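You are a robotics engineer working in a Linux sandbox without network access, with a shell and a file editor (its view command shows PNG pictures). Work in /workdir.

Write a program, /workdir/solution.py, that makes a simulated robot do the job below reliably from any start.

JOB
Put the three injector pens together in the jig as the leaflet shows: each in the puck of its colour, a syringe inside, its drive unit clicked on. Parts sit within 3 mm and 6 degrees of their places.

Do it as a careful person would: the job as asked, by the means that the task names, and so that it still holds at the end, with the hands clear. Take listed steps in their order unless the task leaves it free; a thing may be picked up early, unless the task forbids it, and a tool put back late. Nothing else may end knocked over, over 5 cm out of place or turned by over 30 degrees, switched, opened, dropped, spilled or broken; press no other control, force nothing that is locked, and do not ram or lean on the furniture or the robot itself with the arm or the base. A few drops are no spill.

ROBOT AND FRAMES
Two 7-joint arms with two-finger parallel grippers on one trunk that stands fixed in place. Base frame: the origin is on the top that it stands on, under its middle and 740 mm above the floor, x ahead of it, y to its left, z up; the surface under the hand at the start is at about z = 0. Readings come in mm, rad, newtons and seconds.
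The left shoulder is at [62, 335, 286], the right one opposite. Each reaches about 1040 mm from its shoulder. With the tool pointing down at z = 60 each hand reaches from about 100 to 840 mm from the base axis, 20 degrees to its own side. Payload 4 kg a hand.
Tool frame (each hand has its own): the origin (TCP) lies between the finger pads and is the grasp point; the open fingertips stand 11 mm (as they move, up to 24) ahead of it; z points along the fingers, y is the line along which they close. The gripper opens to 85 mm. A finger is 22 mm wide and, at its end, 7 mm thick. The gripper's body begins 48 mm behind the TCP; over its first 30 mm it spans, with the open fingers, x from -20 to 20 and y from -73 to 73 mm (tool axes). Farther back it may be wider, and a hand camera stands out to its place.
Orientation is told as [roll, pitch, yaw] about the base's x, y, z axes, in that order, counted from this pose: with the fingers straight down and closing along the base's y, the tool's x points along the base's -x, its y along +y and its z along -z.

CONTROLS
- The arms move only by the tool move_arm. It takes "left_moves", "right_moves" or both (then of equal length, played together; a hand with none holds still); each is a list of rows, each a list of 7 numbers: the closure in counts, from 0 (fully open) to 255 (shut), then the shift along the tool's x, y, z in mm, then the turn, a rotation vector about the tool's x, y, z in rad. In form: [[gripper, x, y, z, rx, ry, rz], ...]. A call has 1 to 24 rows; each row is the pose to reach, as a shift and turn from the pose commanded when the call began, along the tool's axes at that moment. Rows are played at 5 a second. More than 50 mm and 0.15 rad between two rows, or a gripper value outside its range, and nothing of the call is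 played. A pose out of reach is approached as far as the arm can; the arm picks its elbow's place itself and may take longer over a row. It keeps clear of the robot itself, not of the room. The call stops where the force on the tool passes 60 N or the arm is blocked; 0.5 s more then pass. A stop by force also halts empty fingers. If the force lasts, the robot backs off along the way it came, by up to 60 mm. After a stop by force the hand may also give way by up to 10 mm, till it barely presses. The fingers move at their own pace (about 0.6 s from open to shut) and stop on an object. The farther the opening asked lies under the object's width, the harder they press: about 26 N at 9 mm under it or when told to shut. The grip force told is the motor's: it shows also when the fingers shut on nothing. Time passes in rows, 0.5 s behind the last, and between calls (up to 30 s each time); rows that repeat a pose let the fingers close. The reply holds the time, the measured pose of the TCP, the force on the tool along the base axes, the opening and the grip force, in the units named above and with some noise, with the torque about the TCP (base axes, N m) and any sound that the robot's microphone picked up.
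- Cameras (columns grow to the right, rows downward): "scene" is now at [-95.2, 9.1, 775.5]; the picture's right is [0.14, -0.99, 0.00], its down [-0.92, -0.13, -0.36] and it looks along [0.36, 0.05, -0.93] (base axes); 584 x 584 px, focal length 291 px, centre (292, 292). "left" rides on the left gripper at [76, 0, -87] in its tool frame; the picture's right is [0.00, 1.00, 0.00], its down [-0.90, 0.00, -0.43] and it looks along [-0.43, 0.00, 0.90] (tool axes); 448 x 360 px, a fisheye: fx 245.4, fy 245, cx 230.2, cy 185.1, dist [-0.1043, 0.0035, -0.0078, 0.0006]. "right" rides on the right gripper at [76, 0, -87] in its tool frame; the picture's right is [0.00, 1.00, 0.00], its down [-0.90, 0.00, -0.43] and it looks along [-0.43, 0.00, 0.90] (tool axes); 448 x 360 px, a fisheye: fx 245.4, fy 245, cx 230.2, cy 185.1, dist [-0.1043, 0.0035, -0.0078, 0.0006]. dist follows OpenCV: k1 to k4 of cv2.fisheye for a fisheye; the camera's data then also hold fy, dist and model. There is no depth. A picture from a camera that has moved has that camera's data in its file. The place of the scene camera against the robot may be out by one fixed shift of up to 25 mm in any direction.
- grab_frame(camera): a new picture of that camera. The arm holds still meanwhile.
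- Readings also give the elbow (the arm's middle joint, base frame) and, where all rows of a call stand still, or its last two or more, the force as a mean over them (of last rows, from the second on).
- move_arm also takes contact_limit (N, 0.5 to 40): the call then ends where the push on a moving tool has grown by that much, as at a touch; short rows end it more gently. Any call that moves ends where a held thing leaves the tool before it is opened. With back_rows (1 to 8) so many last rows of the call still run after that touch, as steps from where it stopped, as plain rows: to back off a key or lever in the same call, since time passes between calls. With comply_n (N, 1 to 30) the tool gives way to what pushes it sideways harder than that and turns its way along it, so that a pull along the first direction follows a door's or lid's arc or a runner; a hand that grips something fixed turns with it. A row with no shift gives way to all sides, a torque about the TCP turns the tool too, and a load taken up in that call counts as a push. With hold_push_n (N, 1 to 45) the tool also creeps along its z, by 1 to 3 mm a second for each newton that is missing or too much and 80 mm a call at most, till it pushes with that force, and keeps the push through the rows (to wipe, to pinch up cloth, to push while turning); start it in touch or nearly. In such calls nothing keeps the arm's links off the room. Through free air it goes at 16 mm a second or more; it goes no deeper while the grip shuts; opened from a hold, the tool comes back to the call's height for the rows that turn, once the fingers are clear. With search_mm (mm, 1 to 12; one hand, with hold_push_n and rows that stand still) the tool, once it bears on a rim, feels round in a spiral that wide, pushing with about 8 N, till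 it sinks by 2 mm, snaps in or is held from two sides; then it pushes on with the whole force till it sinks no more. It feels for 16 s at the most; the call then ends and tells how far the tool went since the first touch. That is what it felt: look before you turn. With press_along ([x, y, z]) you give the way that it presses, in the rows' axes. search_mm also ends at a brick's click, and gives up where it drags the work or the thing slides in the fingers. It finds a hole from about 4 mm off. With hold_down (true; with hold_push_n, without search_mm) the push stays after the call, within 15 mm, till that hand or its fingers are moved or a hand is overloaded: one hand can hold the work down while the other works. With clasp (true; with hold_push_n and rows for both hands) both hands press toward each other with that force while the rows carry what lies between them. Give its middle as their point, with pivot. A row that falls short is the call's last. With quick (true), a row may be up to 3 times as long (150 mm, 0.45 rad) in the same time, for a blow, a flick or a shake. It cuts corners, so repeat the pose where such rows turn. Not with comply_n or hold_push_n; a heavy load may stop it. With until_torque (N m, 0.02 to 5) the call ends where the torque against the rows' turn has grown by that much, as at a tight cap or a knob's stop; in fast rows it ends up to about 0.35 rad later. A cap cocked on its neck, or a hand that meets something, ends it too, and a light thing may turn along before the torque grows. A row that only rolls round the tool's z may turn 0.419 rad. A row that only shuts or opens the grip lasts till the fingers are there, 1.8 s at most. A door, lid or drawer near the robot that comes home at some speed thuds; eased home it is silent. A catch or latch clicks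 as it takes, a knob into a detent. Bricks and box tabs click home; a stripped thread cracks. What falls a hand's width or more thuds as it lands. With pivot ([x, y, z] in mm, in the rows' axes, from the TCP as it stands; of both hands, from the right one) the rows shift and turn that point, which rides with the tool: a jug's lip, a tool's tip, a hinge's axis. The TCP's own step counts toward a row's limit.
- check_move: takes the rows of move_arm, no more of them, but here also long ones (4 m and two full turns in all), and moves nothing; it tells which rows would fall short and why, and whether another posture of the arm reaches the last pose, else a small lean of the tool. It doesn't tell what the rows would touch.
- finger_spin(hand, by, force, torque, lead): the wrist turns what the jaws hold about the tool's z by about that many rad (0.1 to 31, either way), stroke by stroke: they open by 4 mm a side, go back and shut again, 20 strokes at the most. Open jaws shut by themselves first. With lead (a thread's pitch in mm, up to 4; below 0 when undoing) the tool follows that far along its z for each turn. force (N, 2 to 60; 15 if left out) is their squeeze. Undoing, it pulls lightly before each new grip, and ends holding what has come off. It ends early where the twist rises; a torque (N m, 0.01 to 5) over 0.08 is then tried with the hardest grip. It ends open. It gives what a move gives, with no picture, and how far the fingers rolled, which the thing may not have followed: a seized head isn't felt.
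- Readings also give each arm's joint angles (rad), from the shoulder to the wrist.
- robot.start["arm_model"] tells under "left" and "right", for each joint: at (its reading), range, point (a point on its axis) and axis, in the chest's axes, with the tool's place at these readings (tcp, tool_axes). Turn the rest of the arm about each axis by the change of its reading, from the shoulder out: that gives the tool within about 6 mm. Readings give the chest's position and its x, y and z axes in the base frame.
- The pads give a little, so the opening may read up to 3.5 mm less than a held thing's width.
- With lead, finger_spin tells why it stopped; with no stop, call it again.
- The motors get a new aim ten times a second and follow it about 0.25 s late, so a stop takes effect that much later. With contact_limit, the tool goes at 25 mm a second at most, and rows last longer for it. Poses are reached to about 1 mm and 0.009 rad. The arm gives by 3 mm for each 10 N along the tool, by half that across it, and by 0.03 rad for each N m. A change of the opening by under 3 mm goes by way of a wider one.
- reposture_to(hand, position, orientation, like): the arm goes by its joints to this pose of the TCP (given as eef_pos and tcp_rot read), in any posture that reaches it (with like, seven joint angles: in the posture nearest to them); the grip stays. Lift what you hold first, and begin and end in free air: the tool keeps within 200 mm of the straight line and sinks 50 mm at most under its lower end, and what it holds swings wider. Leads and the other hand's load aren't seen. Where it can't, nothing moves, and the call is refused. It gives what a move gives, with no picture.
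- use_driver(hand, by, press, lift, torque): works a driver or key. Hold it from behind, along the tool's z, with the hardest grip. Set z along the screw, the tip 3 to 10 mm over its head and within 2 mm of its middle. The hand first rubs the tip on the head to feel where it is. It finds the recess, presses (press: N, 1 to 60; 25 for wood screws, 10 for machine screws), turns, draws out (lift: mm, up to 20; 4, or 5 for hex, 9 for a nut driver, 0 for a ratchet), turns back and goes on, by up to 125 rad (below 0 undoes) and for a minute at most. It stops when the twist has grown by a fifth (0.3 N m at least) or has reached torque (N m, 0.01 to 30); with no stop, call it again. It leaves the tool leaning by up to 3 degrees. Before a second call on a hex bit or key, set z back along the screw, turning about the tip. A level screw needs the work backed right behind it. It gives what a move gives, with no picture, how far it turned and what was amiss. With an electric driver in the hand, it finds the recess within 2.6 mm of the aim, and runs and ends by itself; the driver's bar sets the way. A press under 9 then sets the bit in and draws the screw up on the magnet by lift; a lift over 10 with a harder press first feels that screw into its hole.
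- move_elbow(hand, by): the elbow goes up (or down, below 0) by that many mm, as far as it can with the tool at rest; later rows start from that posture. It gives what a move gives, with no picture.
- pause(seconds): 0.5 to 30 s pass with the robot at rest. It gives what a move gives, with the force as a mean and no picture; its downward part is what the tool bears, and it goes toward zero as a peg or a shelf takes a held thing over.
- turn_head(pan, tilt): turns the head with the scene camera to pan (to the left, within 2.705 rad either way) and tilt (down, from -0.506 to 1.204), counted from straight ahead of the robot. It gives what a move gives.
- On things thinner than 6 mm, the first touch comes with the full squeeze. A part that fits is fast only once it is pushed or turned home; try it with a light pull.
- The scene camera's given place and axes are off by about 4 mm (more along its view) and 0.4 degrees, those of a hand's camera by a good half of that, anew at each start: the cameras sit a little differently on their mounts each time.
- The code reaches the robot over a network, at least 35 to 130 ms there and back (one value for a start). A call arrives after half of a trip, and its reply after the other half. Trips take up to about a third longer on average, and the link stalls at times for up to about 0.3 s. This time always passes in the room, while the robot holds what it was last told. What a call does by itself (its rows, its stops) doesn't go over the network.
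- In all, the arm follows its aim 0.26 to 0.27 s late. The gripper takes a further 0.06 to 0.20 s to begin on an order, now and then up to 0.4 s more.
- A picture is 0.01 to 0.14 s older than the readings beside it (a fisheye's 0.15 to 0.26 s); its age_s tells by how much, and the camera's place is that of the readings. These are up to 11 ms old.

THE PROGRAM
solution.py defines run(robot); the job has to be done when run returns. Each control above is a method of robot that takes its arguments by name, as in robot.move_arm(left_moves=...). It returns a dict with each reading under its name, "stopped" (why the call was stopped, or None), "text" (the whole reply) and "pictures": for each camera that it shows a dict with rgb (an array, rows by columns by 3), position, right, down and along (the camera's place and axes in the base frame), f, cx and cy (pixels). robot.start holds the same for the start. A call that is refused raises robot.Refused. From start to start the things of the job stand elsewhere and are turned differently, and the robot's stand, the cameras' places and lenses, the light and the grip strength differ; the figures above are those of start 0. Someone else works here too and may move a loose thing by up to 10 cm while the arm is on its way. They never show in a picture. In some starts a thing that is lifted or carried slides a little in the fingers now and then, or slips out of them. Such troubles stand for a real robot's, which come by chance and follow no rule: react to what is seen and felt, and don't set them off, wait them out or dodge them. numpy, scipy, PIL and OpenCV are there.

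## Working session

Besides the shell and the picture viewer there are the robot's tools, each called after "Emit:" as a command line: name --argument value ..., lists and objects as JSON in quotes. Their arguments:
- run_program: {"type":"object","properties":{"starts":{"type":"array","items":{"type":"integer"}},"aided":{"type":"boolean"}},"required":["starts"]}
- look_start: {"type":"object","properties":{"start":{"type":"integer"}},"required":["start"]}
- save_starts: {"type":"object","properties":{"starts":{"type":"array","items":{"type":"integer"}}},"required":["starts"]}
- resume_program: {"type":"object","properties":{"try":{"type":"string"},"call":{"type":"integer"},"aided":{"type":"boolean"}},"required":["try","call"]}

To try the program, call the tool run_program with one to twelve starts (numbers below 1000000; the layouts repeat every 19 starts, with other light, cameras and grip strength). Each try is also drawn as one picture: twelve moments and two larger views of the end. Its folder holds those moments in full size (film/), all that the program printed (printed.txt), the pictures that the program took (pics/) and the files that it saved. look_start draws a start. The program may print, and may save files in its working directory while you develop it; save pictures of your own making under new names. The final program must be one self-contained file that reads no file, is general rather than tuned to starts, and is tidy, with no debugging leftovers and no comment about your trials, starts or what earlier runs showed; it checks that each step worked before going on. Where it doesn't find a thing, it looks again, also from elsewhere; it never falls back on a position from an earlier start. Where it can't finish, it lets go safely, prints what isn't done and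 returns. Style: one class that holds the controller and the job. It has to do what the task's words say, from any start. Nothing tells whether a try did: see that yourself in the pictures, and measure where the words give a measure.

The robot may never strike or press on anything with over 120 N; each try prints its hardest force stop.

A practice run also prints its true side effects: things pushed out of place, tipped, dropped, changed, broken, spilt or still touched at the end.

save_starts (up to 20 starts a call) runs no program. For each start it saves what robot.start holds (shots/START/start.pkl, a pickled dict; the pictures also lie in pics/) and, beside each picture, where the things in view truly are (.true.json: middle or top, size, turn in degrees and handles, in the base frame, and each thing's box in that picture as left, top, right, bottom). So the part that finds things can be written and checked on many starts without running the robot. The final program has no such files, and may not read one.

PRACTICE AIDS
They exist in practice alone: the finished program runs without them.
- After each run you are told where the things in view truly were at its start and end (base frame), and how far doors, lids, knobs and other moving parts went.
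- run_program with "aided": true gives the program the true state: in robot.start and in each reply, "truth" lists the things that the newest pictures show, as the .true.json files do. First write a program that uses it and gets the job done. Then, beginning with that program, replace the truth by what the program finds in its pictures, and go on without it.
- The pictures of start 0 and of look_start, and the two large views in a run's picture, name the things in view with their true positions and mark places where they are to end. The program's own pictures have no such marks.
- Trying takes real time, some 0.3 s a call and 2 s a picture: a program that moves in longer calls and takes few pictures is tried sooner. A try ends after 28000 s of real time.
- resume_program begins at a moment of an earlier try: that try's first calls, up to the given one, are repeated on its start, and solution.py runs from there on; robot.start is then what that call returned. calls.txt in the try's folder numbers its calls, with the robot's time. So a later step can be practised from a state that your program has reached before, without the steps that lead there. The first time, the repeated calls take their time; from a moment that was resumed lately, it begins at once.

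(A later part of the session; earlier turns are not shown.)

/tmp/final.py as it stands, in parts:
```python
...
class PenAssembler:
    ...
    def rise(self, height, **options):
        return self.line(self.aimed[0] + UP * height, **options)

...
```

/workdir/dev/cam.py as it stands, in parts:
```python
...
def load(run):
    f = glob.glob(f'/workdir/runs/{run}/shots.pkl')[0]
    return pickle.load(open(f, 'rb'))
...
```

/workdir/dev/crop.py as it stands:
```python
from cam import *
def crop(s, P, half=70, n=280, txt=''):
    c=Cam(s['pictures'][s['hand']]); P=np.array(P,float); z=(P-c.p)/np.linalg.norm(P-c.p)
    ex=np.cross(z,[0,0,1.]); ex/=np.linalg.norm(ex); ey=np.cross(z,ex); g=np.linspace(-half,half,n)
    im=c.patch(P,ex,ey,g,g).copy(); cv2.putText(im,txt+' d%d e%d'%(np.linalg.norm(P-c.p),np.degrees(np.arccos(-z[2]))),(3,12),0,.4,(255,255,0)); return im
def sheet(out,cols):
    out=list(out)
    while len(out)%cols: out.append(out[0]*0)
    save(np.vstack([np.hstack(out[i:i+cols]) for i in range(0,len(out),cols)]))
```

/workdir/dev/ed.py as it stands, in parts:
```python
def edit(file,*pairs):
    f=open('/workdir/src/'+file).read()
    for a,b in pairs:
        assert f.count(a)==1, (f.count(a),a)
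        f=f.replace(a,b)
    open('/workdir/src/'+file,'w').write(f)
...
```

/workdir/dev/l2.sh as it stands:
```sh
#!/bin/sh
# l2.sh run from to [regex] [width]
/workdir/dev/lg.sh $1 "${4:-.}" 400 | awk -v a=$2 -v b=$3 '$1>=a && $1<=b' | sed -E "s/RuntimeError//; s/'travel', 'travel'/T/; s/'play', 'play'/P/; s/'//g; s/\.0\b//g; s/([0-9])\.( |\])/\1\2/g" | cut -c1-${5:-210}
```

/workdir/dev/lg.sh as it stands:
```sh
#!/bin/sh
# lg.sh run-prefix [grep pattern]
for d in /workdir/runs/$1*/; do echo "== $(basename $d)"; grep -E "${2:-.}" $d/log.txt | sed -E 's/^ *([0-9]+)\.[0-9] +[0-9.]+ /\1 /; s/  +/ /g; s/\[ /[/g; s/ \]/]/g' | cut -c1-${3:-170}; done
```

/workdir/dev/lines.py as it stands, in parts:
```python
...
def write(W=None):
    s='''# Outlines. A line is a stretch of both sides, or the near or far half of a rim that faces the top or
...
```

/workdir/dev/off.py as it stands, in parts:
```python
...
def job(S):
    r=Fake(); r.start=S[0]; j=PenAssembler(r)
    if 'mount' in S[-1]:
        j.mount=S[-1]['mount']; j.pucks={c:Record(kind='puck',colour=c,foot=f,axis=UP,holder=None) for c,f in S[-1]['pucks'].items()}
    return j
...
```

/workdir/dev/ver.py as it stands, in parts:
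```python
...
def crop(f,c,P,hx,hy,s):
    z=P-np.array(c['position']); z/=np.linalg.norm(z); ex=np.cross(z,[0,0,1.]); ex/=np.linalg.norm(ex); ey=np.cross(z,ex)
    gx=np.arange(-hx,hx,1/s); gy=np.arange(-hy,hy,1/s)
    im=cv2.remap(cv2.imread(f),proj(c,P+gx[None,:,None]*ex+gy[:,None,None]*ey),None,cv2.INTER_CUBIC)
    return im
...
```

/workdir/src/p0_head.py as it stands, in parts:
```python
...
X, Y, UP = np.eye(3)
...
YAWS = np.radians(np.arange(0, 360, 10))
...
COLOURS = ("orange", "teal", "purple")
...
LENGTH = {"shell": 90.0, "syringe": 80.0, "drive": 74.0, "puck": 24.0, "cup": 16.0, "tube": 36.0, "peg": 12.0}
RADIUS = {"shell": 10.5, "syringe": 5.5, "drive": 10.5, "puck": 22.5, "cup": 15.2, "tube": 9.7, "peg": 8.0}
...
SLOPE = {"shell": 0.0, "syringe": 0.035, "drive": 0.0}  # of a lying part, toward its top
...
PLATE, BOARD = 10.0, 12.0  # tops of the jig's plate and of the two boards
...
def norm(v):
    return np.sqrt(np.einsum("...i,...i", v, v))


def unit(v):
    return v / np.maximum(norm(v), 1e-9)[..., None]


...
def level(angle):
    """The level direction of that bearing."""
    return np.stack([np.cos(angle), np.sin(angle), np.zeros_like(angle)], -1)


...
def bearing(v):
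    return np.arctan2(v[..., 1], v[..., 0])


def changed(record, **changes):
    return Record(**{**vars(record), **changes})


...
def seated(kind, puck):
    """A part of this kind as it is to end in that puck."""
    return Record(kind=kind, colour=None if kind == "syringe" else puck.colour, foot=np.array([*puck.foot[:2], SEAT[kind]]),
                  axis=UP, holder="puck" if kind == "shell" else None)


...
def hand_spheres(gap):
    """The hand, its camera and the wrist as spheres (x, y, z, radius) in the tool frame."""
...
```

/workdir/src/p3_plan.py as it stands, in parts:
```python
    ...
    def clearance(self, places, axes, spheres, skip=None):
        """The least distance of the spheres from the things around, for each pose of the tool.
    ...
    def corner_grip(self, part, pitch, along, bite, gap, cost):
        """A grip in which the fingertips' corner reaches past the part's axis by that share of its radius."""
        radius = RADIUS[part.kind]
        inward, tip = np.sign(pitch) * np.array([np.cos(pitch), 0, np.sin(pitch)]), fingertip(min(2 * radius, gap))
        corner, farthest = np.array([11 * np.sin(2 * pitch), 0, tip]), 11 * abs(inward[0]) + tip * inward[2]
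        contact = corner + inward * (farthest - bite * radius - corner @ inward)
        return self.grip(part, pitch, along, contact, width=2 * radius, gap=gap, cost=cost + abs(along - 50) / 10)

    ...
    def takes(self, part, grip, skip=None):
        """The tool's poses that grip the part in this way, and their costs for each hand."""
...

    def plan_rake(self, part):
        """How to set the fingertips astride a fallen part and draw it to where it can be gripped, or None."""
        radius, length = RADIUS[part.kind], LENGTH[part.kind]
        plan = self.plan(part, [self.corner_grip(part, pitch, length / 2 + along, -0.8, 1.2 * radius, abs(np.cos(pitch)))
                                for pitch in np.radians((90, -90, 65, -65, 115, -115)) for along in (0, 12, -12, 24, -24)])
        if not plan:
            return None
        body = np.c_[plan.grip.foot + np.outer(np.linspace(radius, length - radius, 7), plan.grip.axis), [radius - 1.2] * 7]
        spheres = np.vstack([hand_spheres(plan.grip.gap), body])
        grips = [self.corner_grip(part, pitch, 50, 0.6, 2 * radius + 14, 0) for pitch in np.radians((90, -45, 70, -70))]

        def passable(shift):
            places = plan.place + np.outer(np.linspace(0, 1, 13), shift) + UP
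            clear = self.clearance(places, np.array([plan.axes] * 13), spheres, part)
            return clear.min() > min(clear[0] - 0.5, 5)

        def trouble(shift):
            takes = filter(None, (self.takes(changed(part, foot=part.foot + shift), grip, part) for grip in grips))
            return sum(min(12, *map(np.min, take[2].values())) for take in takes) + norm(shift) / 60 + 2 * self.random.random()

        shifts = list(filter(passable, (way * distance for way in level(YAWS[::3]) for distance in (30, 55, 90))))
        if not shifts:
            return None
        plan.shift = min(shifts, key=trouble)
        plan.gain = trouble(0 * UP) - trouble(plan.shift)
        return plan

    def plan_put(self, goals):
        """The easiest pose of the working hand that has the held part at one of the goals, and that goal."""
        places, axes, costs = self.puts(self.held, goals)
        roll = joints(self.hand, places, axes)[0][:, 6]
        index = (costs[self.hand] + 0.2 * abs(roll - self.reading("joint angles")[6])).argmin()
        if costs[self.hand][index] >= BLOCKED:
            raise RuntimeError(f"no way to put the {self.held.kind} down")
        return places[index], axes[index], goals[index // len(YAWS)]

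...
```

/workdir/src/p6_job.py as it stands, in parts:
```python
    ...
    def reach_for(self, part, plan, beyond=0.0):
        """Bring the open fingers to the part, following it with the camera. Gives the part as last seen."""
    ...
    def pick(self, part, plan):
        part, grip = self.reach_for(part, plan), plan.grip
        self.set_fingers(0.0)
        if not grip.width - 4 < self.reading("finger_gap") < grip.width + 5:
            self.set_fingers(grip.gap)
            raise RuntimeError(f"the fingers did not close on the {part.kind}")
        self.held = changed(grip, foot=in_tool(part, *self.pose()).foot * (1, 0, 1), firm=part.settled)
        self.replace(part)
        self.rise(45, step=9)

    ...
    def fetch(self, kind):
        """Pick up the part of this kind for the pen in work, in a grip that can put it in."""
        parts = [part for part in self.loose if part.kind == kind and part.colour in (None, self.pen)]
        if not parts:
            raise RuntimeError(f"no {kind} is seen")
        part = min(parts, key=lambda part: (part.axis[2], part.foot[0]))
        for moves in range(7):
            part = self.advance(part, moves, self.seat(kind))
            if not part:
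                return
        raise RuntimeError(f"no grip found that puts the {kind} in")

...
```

```bash
cd /workdir; dev/l2.sh 031_start175 1143 1216 . 200; cat > dev/n9.py <<'E'
import sys; sys.path.insert(0,'dev')
from off import *
import pickle
S=load('031_start175')[:176]; pickle.dump(S,open('/tmp/s175.pkl','wb'))
out=[]
for i in range(140,149):
    s=S[i]; T=[(t['centre'],t['tilt']) for t in s['truth'] if 'syringe' in t['name']]; print(i,s['tag'][-40:],T)
    if i>=143: out.append(crop(s,(320,0,100),70,300,str(i)))
out+=[crop(S[i],(365,56,6),110,300,str(i)) for i in (171,172,173)]
sheet(out,3)
E
python dev/n9.py
```

```text
1143 r inspect #139 <sy [253.7 18.9 6] ax(-0.48 -0.88 0.03) s0.31> <sy [252.1 19.5 6] ax(-0.49 -0.87 0.03) s0.33> err[0.1 1.5 -0] tilt 88/88
1143 r PICK <sy [252.1 19.5 6] ax(-0.49 -0.87 0.03) s0.33> left gap 25 cost 11.8 pitch 52 contact [7.8 0 20.5] s 62 lean 36
1173 l measure #140 <sy [252.7 20.3 6] ax(-0.49 -0.87 0.03) s0.34> d [0.5 0.8 -0] err[0.7 2.3 -0] tilt 88/88
1177 l measure #141 <sy [252.8 20.3 6] ax(-0.49 -0.87 0.03) s0.30> d [0 0.1 -0] err[0.8 2.3 -0] tilt 88/88
1194 l held #143 <sy [258.4 4.2 186.6] ax(-0.18 -0.14 0.97) s0.33> dfoot [10.3 0.3 10.1] daxis [-9.5 -0.5 -9.6] err[-6.6 -5.8 -4.4] tilt 13/27 gap 10.1 
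1198 l held #145 <sy [284.5 -18.9 185.2] ax(0.00 -0.00 1.00) s0.30> dfoot [-0.2 -0.4 -0.1] daxis [0 0.3 0] err[-7.5 -6.9 -1.8] tilt 0/14 gap 10.1 
1198 l measure #145 <tsh [320.6 1.8 55] s0.29> d [0.6 1.1 0] err[0.6 1.8 0] tilt 0/0
1203 l feed teal -> True foot [322.1 2 84.4]
1203 l held #146 <sy [321.8 2.2 124.8] ax(0.02 -0.02 1.00) s0.31> dfoot [0.1 -1.3 -0.5] daxis [-0 1.5 0] err[-8.2 -5.8 -1.2] tilt 1/14 gap 10.1 
1209 l feed teal -> True foot [320.3 2.4 53.5]
1209 l put_syringe_in teal -> True foot [320.3 2.4 53.5]
1215 l measure #147 <tsh [320.5 1.2 55] s0.44> d [0.5 0.5 0] err[0.5 1.2 0] tilt 0/0
1215 l neck open True
1215 l confirm teal -> None
1215 l MISHAP fit (syringe,) teal (the syringe is not seen in its place) [fit]
140 advance/pick/reach_for/reach_for [([290.0, 278.0, 52.0], 0), ([252.0, 18.0, 6.0], 88), ([320.0, 85.0, 62.0], 0)]
141 advance/pick/reach_for/reach_for [([290.0, 278.0, 52.0], 0), ([252.0, 18.0, 6.0], 88), ([320.0, 85.0, 62.0], 0)]
142 step2/fit/line_up/view_of_rim [([290.0, 278.0, 52.0], 0), ([331.0, 10.0, 214.0], 27), ([320.0, 85.0, 62.0], 0)]
143 step2/fit/line_up/view_of_rim [([290.0, 278.0, 52.0], 0), ([265.0, 10.0, 191.0], 27), ([320.0, 85.0, 62.0], 0)]
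144 step2/fit/line_up/view_of_rim [([290.0, 278.0, 52.0], 0), ([285.0, -17.0, 211.0], 14), ([320.0, 85.0, 62.0], 0)]
145 step2/fit/line_up/view_of_rim [([290.0, 278.0, 52.0], 0), ([292.0, -12.0, 187.0], 14), ([320.0, 85.0, 62.0], 0)]
146 step2/fit/put_syringe_in [([290.0, 278.0, 52.0], 0), ([330.0, 8.0, 126.0], 14), ([320.0, 85.0, 62.0], 0)]
147 fit/confirm/look_from [([290.0, 278.0, 52.0], 0), ([366.0, 56.0, 6.0], 88), ([320.0, 85.0, 62.0], 0)]
148 persist/survey/survey/look_from [([290.0, 278.0, 52.0], 0), ([366.0, 56.0, 6.0], 88), ([320.0, 85.0, 62.0], 0)]
```

View /tmp/a.png

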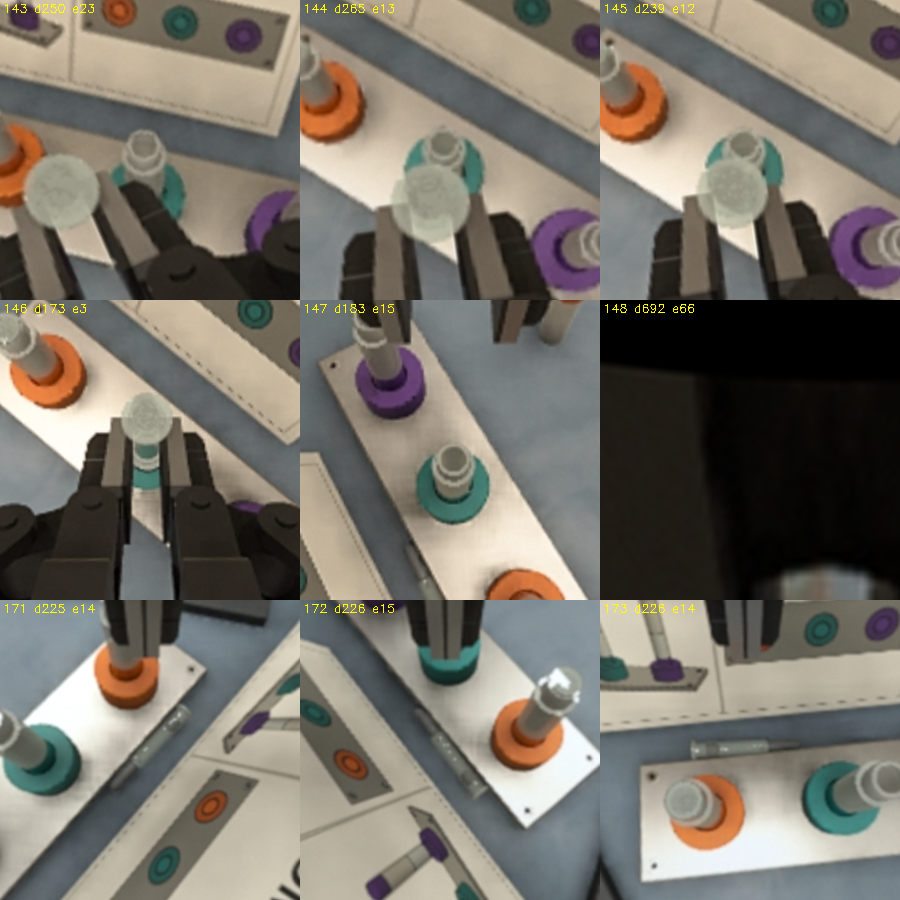

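```bash
cd /workdir; cat > dev/n10.py <<'E'
import sys; sys.path.insert(0,'dev')
from off import *
import pickle
S=pickle.load(open('/tmp/s175.pkl','rb')); j=job(S); j.state=S[-1]
j.leaflet=Record(foot=np.array([388,143,0.]),yaw=0.); j.wall=672
j.slabs=[(np.array([320.2,.9,10]),-np.pi/2,(136,40),PLATE)]
for c in COLOURS: j.fitted['shell',c]=seated('shell',j.pucks[c])
p=Record(kind='syringe',colour=None,foot=np.array([365.3,15.8,4.6]),axis=unit(np.array([0,1,.035])),holder=None,settled=True); j.loose=[p]
radius,length=5.5,80
for pitch in (90,-90,65,-65,115,-115):
  for along in (0,12,-12,24,-24):
    g=j.corner_grip(p,np.radians(pitch),40+along,-.8,1.2*radius,0); pl,ax,c=j.takes(p,g); sp=hand_spheres(g.gap)
    cl=j.clearance(pl,ax,sp,p); i=cl.argmax(); k=np.argmin([j.clearance(pl[i:i+1],ax[i:i+1],sp[n:n+1],p)[0] for n in range(len(sp))])
    print(pitch,along,'best clear %.1f'%cl[i],'sideways lean %.2f'%ax[i,2,1],'sphere',sp[k],'at',pl[i]+ax[i]@sp[k,:3],{h:round(float(x.min()),1) for h,x in c.items()})
print(j.plan_rake(p))
E
python dev/n10.py
```

```text
90 0 best clear 0.2 sideways lean 0.00 sphere [-11.  -10.3  24.2   0. ] at [355.   44.6  10. ] {'left': 108.7, 'right': 107.9}
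90 12 best clear -3.1 sideways lean 0.00 sphere [  7.  -39.5 -43.2   7. ] at [325.8  72.3  78.4] {'left': 111.7, 'right': 111.0}
90 -12 best clear -0.4 sideways lean 0.00 sphere [-11.  -10.3  24.2   0. ] at [355.   32.6   9.6] {'left': 109.3, 'right': 108.4}
90 24 best clear -11.5 sideways lean -0.17 sphere [ -7.  62. -80.   7.] at [445.2  69.4 102.7] {'left': 122.5, 'right': 122.0}
90 -24 best clear -0.8 sideways lean 0.00 sphere [-11.  -10.3  24.2   0. ] at [355.   20.6   9.2] {'left': 109.8, 'right': 108.8}
-90 0 best clear 0.2 sideways lean -0.00 sphere [11.  10.3 24.2  0. ] at [355.   44.6  10. ] {'left': 107.9, 'right': 109.2}
-90 12 best clear -3.1 sideways lean -0.00 sphere [ -7.   39.5 -43.2   7. ] at [325.8  72.3  78.4] {'left': 111.1, 'right': 112.4}
-90 -12 best clear -0.4 sideways lean -0.00 sphere [11.  10.3 24.2  0. ] at [355.   32.6   9.6] {'left': 108.4, 'right': 109.6}
-90 24 best clear -11.5 sideways lean 0.17 sphere [  7. -62. -80.   7.] at [445.2  69.4 102.7] {'left': 122.3, 'right': 123.1}
-90 -24 best clear -0.8 sideways lean -0.00 sphere [11.  10.3 24.2  0. ] at [355.   20.6   9.2] {'left': 108.8, 'right': 109.8}
65 0 best clear -11.3 sideways lean 0.00 sphere [  7.  -50.8 -61.6   7. ] at [314.5  87.8  91. ] {'left': 123.0, 'right': 121.2}
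65 12 best clear -10.1 sideways lean 0.00 sphere [ -7.  -50.8 -61.6   7. ] at [314.5  86.9  96.9] {'left': 121.2, 'right': 119.5}
65 -12 best clear -6.1 sideways lean 0.00 sphere [  7.  -50.8 -61.6   7. ] at [314.5  75.8  90.6] {'left': 116.2, 'right': 114.4}
65 24 best clear -9.3 sideways lean 0.00 sphere [ -7.  -39.5 -43.2   7. ] at [325.8  91.7  80.4] {'left': 120.0, 'right': 118.5}
65 -24 best clear -0.4 sideways lean 0.00 sphere [ 11.  -10.3  24.2   0. ] at [355.   34.    9.6] {'left': 110.2, 'right': 108.3}
-65 0 best clear -11.3 sideways lean -0.00 sphere [ -7.   50.8 -61.6   7. ] at [314.5  87.8  91. ] {'left': 123.0, 'right': 124.8}
-65 12 best clear -10.1 sideways lean -0.00 sphere [  7.   50.8 -61.6   7. ] at [314.5  86.9  96.9] {'left': 121.2, 'right': 123.1}
-65 -12 best clear -6.1 sideways lean -0.00 sphere [ -7.   50.8 -61.6   7. ] at [314.5  75.8  90.6] {'left': 116.2, 'right': 117.9}
-65 24 best clear -9.3 sideways lean -0.00 sphere [  7.   39.5 -43.2   7. ] at [325.8  91.7  80.4] {'left': 120.0, 'right': 122.0}
-65 -24 best clear -0.4 sideways lean -0.00 sphere [-11.   10.3  24.2   0. ] at [355.   34.    9.6] {'left': 110.2, 'right': 111.9}
115 0 best clear -4.6 sideways lean 0.00 sphere [  0. -48. -80.  14.] at [317.3  15.8 108.1] {'left': 116.3, 'right': 114.4}
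115 12 best clear 4.6 sideways lean 0.00 sphere [  0. -48. -80.  14.] at [317.3  27.8 108.6] {'left': 108.0, 'right': 6.2}
115 -12 best clear -9.9 sideways lean 0.00 sphere [ -7.  -50.8 -61.6   7. ] at [314.5   5.9  88.1] {'left': 122.9, 'right': 120.9}
115 24 best clear 4.6 sideways lean 0.00 sphere [  7.  -28.3 -24.8   7. ] at [337.   71.1  63. ] {'left': 108.0, 'right': 6.3}
115 -24 best clear -11.8 sideways lean 0.00 sphere [ -7.  -39.5 -43.2   7. ] at [325.8   2.3  71.3] {'left': 125.6, 'right': 123.5}
-115 0 best clear -4.6 sideways lean -0.00 sphere [  0.  48. -80.  14.] at [317.3  15.8 108.1] {'left': 112.6, 'right': 114.4}
-115 12 best clear 4.6 sideways lean -0.00 sphere [  0.  48. -80.  14.] at [317.3  27.8 108.6] {'left': 4.4, 'right': 6.2}
-115 -12 best clear -9.9 sideways lean -0.00 sphere [  7.   50.8 -61.6   7. ] at [314.5   5.9  88.1] {'left': 119.2, 'right': 120.9}
-115 24 best clear 4.6 sideways lean -0.00 sphere [ -7.   28.3 -24.8   7. ] at [337.   71.1  63. ] {'left': 4.4, 'right': 6.3}
-115 -24 best clear -11.8 sideways lean -0.00 sphere [  7.   39.5 -43.2   7. ] at [325.8   2.3  71.3] {'left': 121.9, 'right': 123.5}
None
```

```bash
cd /workdir; cp -r src dev/src_v6; python - <<'E'
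import sys; sys.path.insert(0,'dev')
from ed import *
s=open('src/p3_plan.py').read()
a=s.index("    def plan_rake("); b=s.index("    def plan_put(")
s=s[:a]+'''    def plan_rake(self, part):
        """How to set the fingertips astride a fallen part and draw it to where it can be gripped, or None."""
        radius, length = RADIUS[part.kind], LENGTH[part.kind]
        holds = [self.corner_grip(part, pitch, length / 2 + along, -0.8, 1.2 * radius, 2 * abs(np.cos(pitch)) + abs(along) / 20)
                 for pitch in np.radians(np.outer((1, -1), (90, 65, 115, 48, 132))).ravel() for along in range(-33, 34, 11)]
        plans = list(filter(None, (self.plan(part, [hold]) for hold in holds)))
        grips = [self.corner_grip(part, pitch, 50, 0.6, 2 * radius + 14, 0) for pitch in np.radians((90, -45, 70, -70))]

        def passable(plan, shift):
            rod = plan.grip.foot + np.outer(np.linspace(radius, length - radius, 7), plan.grip.axis)
            spheres = np.vstack([hand_spheres(plan.grip.gap), np.c_[rod, [radius - 1.2] * 7]])
            places = plan.place + np.outer(np.linspace(0, 1, 13), shift) + UP
            clear = self.clearance(places, np.array([plan.axes] * 13), spheres, part)
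            return clear.min() > min(clear[0] - 0.5, 5)

        def trouble(shift):
            takes = filter(None, (self.takes(changed(part, foot=part.foot + shift), grip, part) for grip in grips))
            return sum(min(12, *map(np.min, take[2].values())) for take in takes) + norm(shift) / 60 + 2 * self.random.random()

        ways, now = level(bearing(part.axis) + YAWS[::3]), trouble(0 * UP)
        moves = [Record(shift=shift, gain=now - trouble(shift)) for shift in np.concatenate([d * ways for d in (30, 55, 90)])]
        for plan, move in sorted(product(plans, moves), key=lambda pair: pair[0].cost - pair[1].gain):
            if passable(plan, move.shift):
                return changed(plan, **vars(move))
        return None

'''+s[b:]
open('src/p3_plan.py','w').write(s)
edit('p6_job.py',('''        part, grip = self.reach_for(part, plan), plan.grip
''','''        """Grip the part and lift it. After a failure, the fingers go deeper for a part of uncertain height."""
        part, grip = self.reach_for(part, plan), plan.grip
        deeper = 0 if part.settled else min(2 * sum(self.unease.values()), 5)
        if deeper and self.rise(-deeper, step=2, rest=1, contact_limit=3):
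            self.rise(1.0)
'''),
('''        part = min(parts, key=lambda part: (part.axis[2], part.foot[0]))
''','''        fallen_first = sum(self.unease.values()) < 4
        part = min(parts, key=lambda part: ((part.axis[2] < 1) != fallen_first, part.foot[0]))
'''))
E
cat > dev/n11.py <<'E'
import sys; sys.path.insert(0,'dev')
from off import *
import pickle
S=pickle.load(open('/tmp/s175.pkl','rb')); j=job(S); j.state=S[-1]
j.leaflet=Record(foot=np.array([388,143,0.]),yaw=0.); j.wall=672
j.slabs=[(np.array([320.2,.9,10]),-np.pi/2,(136,40),PLATE)]
for c in COLOURS: j.fitted['shell',c]=seated('shell',j.pucks[c])
for kind,x,z in (('syringe',365.5,6),('shell',370.5,10.5),('syringe',274.5,6),('drive',269.5,10.5)):
  for y in (56,0,-40):
    for sg in (1,-1):
      ax=unit(np.array([0,sg,SLOPE[kind]])); p=Record(kind=kind,colour='teal',foot=np.array([x,y,z])-ax*LENGTH[kind]/2,axis=ax,holder=None,settled=True); out=[]; t=time.time()
      for n in range(5):
        j.loose=[p]
        g=j.plan(p,j.grips(p))
        if g and g.cost<20: out.append('GRIP %.0f'%g.cost); break
        r=j.plan_rake(p)
        if not r: out.append('none'); break
        out.append('p%d s%d c%.0f %s g%.0f'%(np.degrees(r.grip.pitch),(r.grip.contact-r.grip.foot)@r.grip.axis,r.cost,r.shift[:2].round(),r.gain)); p=changed(p,foot=p.foot+r.shift)
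      print(kind,x,y,sg,' | '.join(out),'%.0fs'%(time.time()-t))
E
python dev/n11.py
```

```text
syringe 365.5 56 1 none 2s
syringe 365.5 56 -1 none 3s
syringe 365.5 0 1 p-90 s73 c8 [ 0. 30.] g-1 | none 5s
syringe 365.5 0 -1 none 2s
syringe 365.5 -40 1 p-132 s18 c11 [ -0. -30.] g0 | p-132 s40 c6 [ -0. -90.] g24 | GRIP 3 5s
syringe 365.5 -40 -1 p48 s62 c10 [  0. -30.] g-0 | p48 s51 c6 [ 45. -78.] g33 | GRIP 1 4s
shell 370.5 56 1 p-90 s45 c4 [ -0. -30.] g-1 | p-90 s45 c7 [ 0. 30.] g-1 | p-90 s45 c4 [ -0. -30.] g-2 | p-90 s45 c7 [ 0. 30.] g-1 | p-90 s45 c4 [ -0. -30.] g-0 11s
shell 370.5 56 -1 p90 s45 c4 [  0. -30.] g-1 | p90 s45 c7 [ 0. 30.] g-1 | p90 s45 c4 [  0. -30.] g-2 | p90 s45 c7 [ 0. 30.] g-1 | p90 s45 c4 [  0. -30.] g-1 11s
shell 370.5 0 1 none 3s
shell 370.5 0 -1 none 4s
shell 370.5 -40 1 p-90 s56 c5 [ -0. -30.] g-1 | p-132 s45 c6 [ -0. -90.] g29 | GRIP 2 3s
shell 370.5 -40 -1 p90 s34 c6 [  0. -30.] g1 | p48 s56 c6 [  0. -90.] g32 | GRIP 1 4s
syringe 274.5 56 1 p-115 s51 c4 [-55.   0.] g27 | GRIP 1 2s
syringe 274.5 56 -1 p-90 s51 c5 [-45. -78.] g27 | GRIP 1 2s
syringe 274.5 0 1 p65 s51 c4 [-48.  28.] g28 | GRIP 1 2s
syringe 274.5 0 -1 p65 s51 c3 [-48. -28.] g26 | GRIP 1 2s
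syringe 274.5 -40 1 p-90 s51 c4 [-78.  45.] g25 | GRIP 1 2s
syringe 274.5 -40 -1 p90 s51 c5 [-55.   0.] g27 | GRIP 1 2s
drive 269.5 56 1 p-115 s48 c2 [-55.   0.] g30 | GRIP 1 2s
drive 269.5 56 -1 p-90 s48 c2 [-90.   0.] g30 | GRIP 1 2s
drive 269.5 0 1 p-115 s48 c3 [-55.   0.] g31 | GRIP 1 2s
drive 269.5 0 -1 p65 s47 c2 [-55.   0.] g31 | GRIP 1 2s
drive 269.5 -40 1 p-90 s37 c1 [-48.  28.] g31 | GRIP 1 2s
drive 269.5 -40 -1 p90 s37 c1 [-48.  28.] g32 | GRIP 1 2s
```

```bash
cd /workdir && ls && cat build.sh && wc -l src/* && awk 'length>130 {print FILENAME": "FNR": "length}' src/*.py
```

```text
__pycache__
build.sh
dev
pics
runs
shots
solution.py
src
start0
#!/bin/sh
# build.sh [dev [extra.py]]
cd /workdir; cat src/p[0-6]_*.py > /tmp/final.py
if [ "$1" = dev ]; then python - "$2" <<'P'
import sys
w=open('/workdir/dev/wrap.py').read()
if sys.argv[1]: w=w.replace('#EXTRA',open('/workdir/dev/'+sys.argv[1]).read())
open('/workdir/solution.py','w').write(open('/tmp/final.py').read()+w)
P
else cp /tmp/final.py solution.py; fi
python -m py_compile solution.py && wc -l /tmp/final.py
  256 src/p0_head.py
   29 src/p1_camera.py
  169 src/p2_motion.py
  217 src/p3_plan.py
  238 src/p4_vision.py
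  275 src/p5_find.py
  378 src/p6_job.py
 1562 total
src/p2_motion.py: 152: 132
src/p3_plan.py: 81: 133
src/p3_plan.py: 196: 140
src/p3_plan.py: 203: 134
src/p4_vision.py: 153: 131
src/p5_find.py: 172: 134
src/p5_find.py: 196: 134
```

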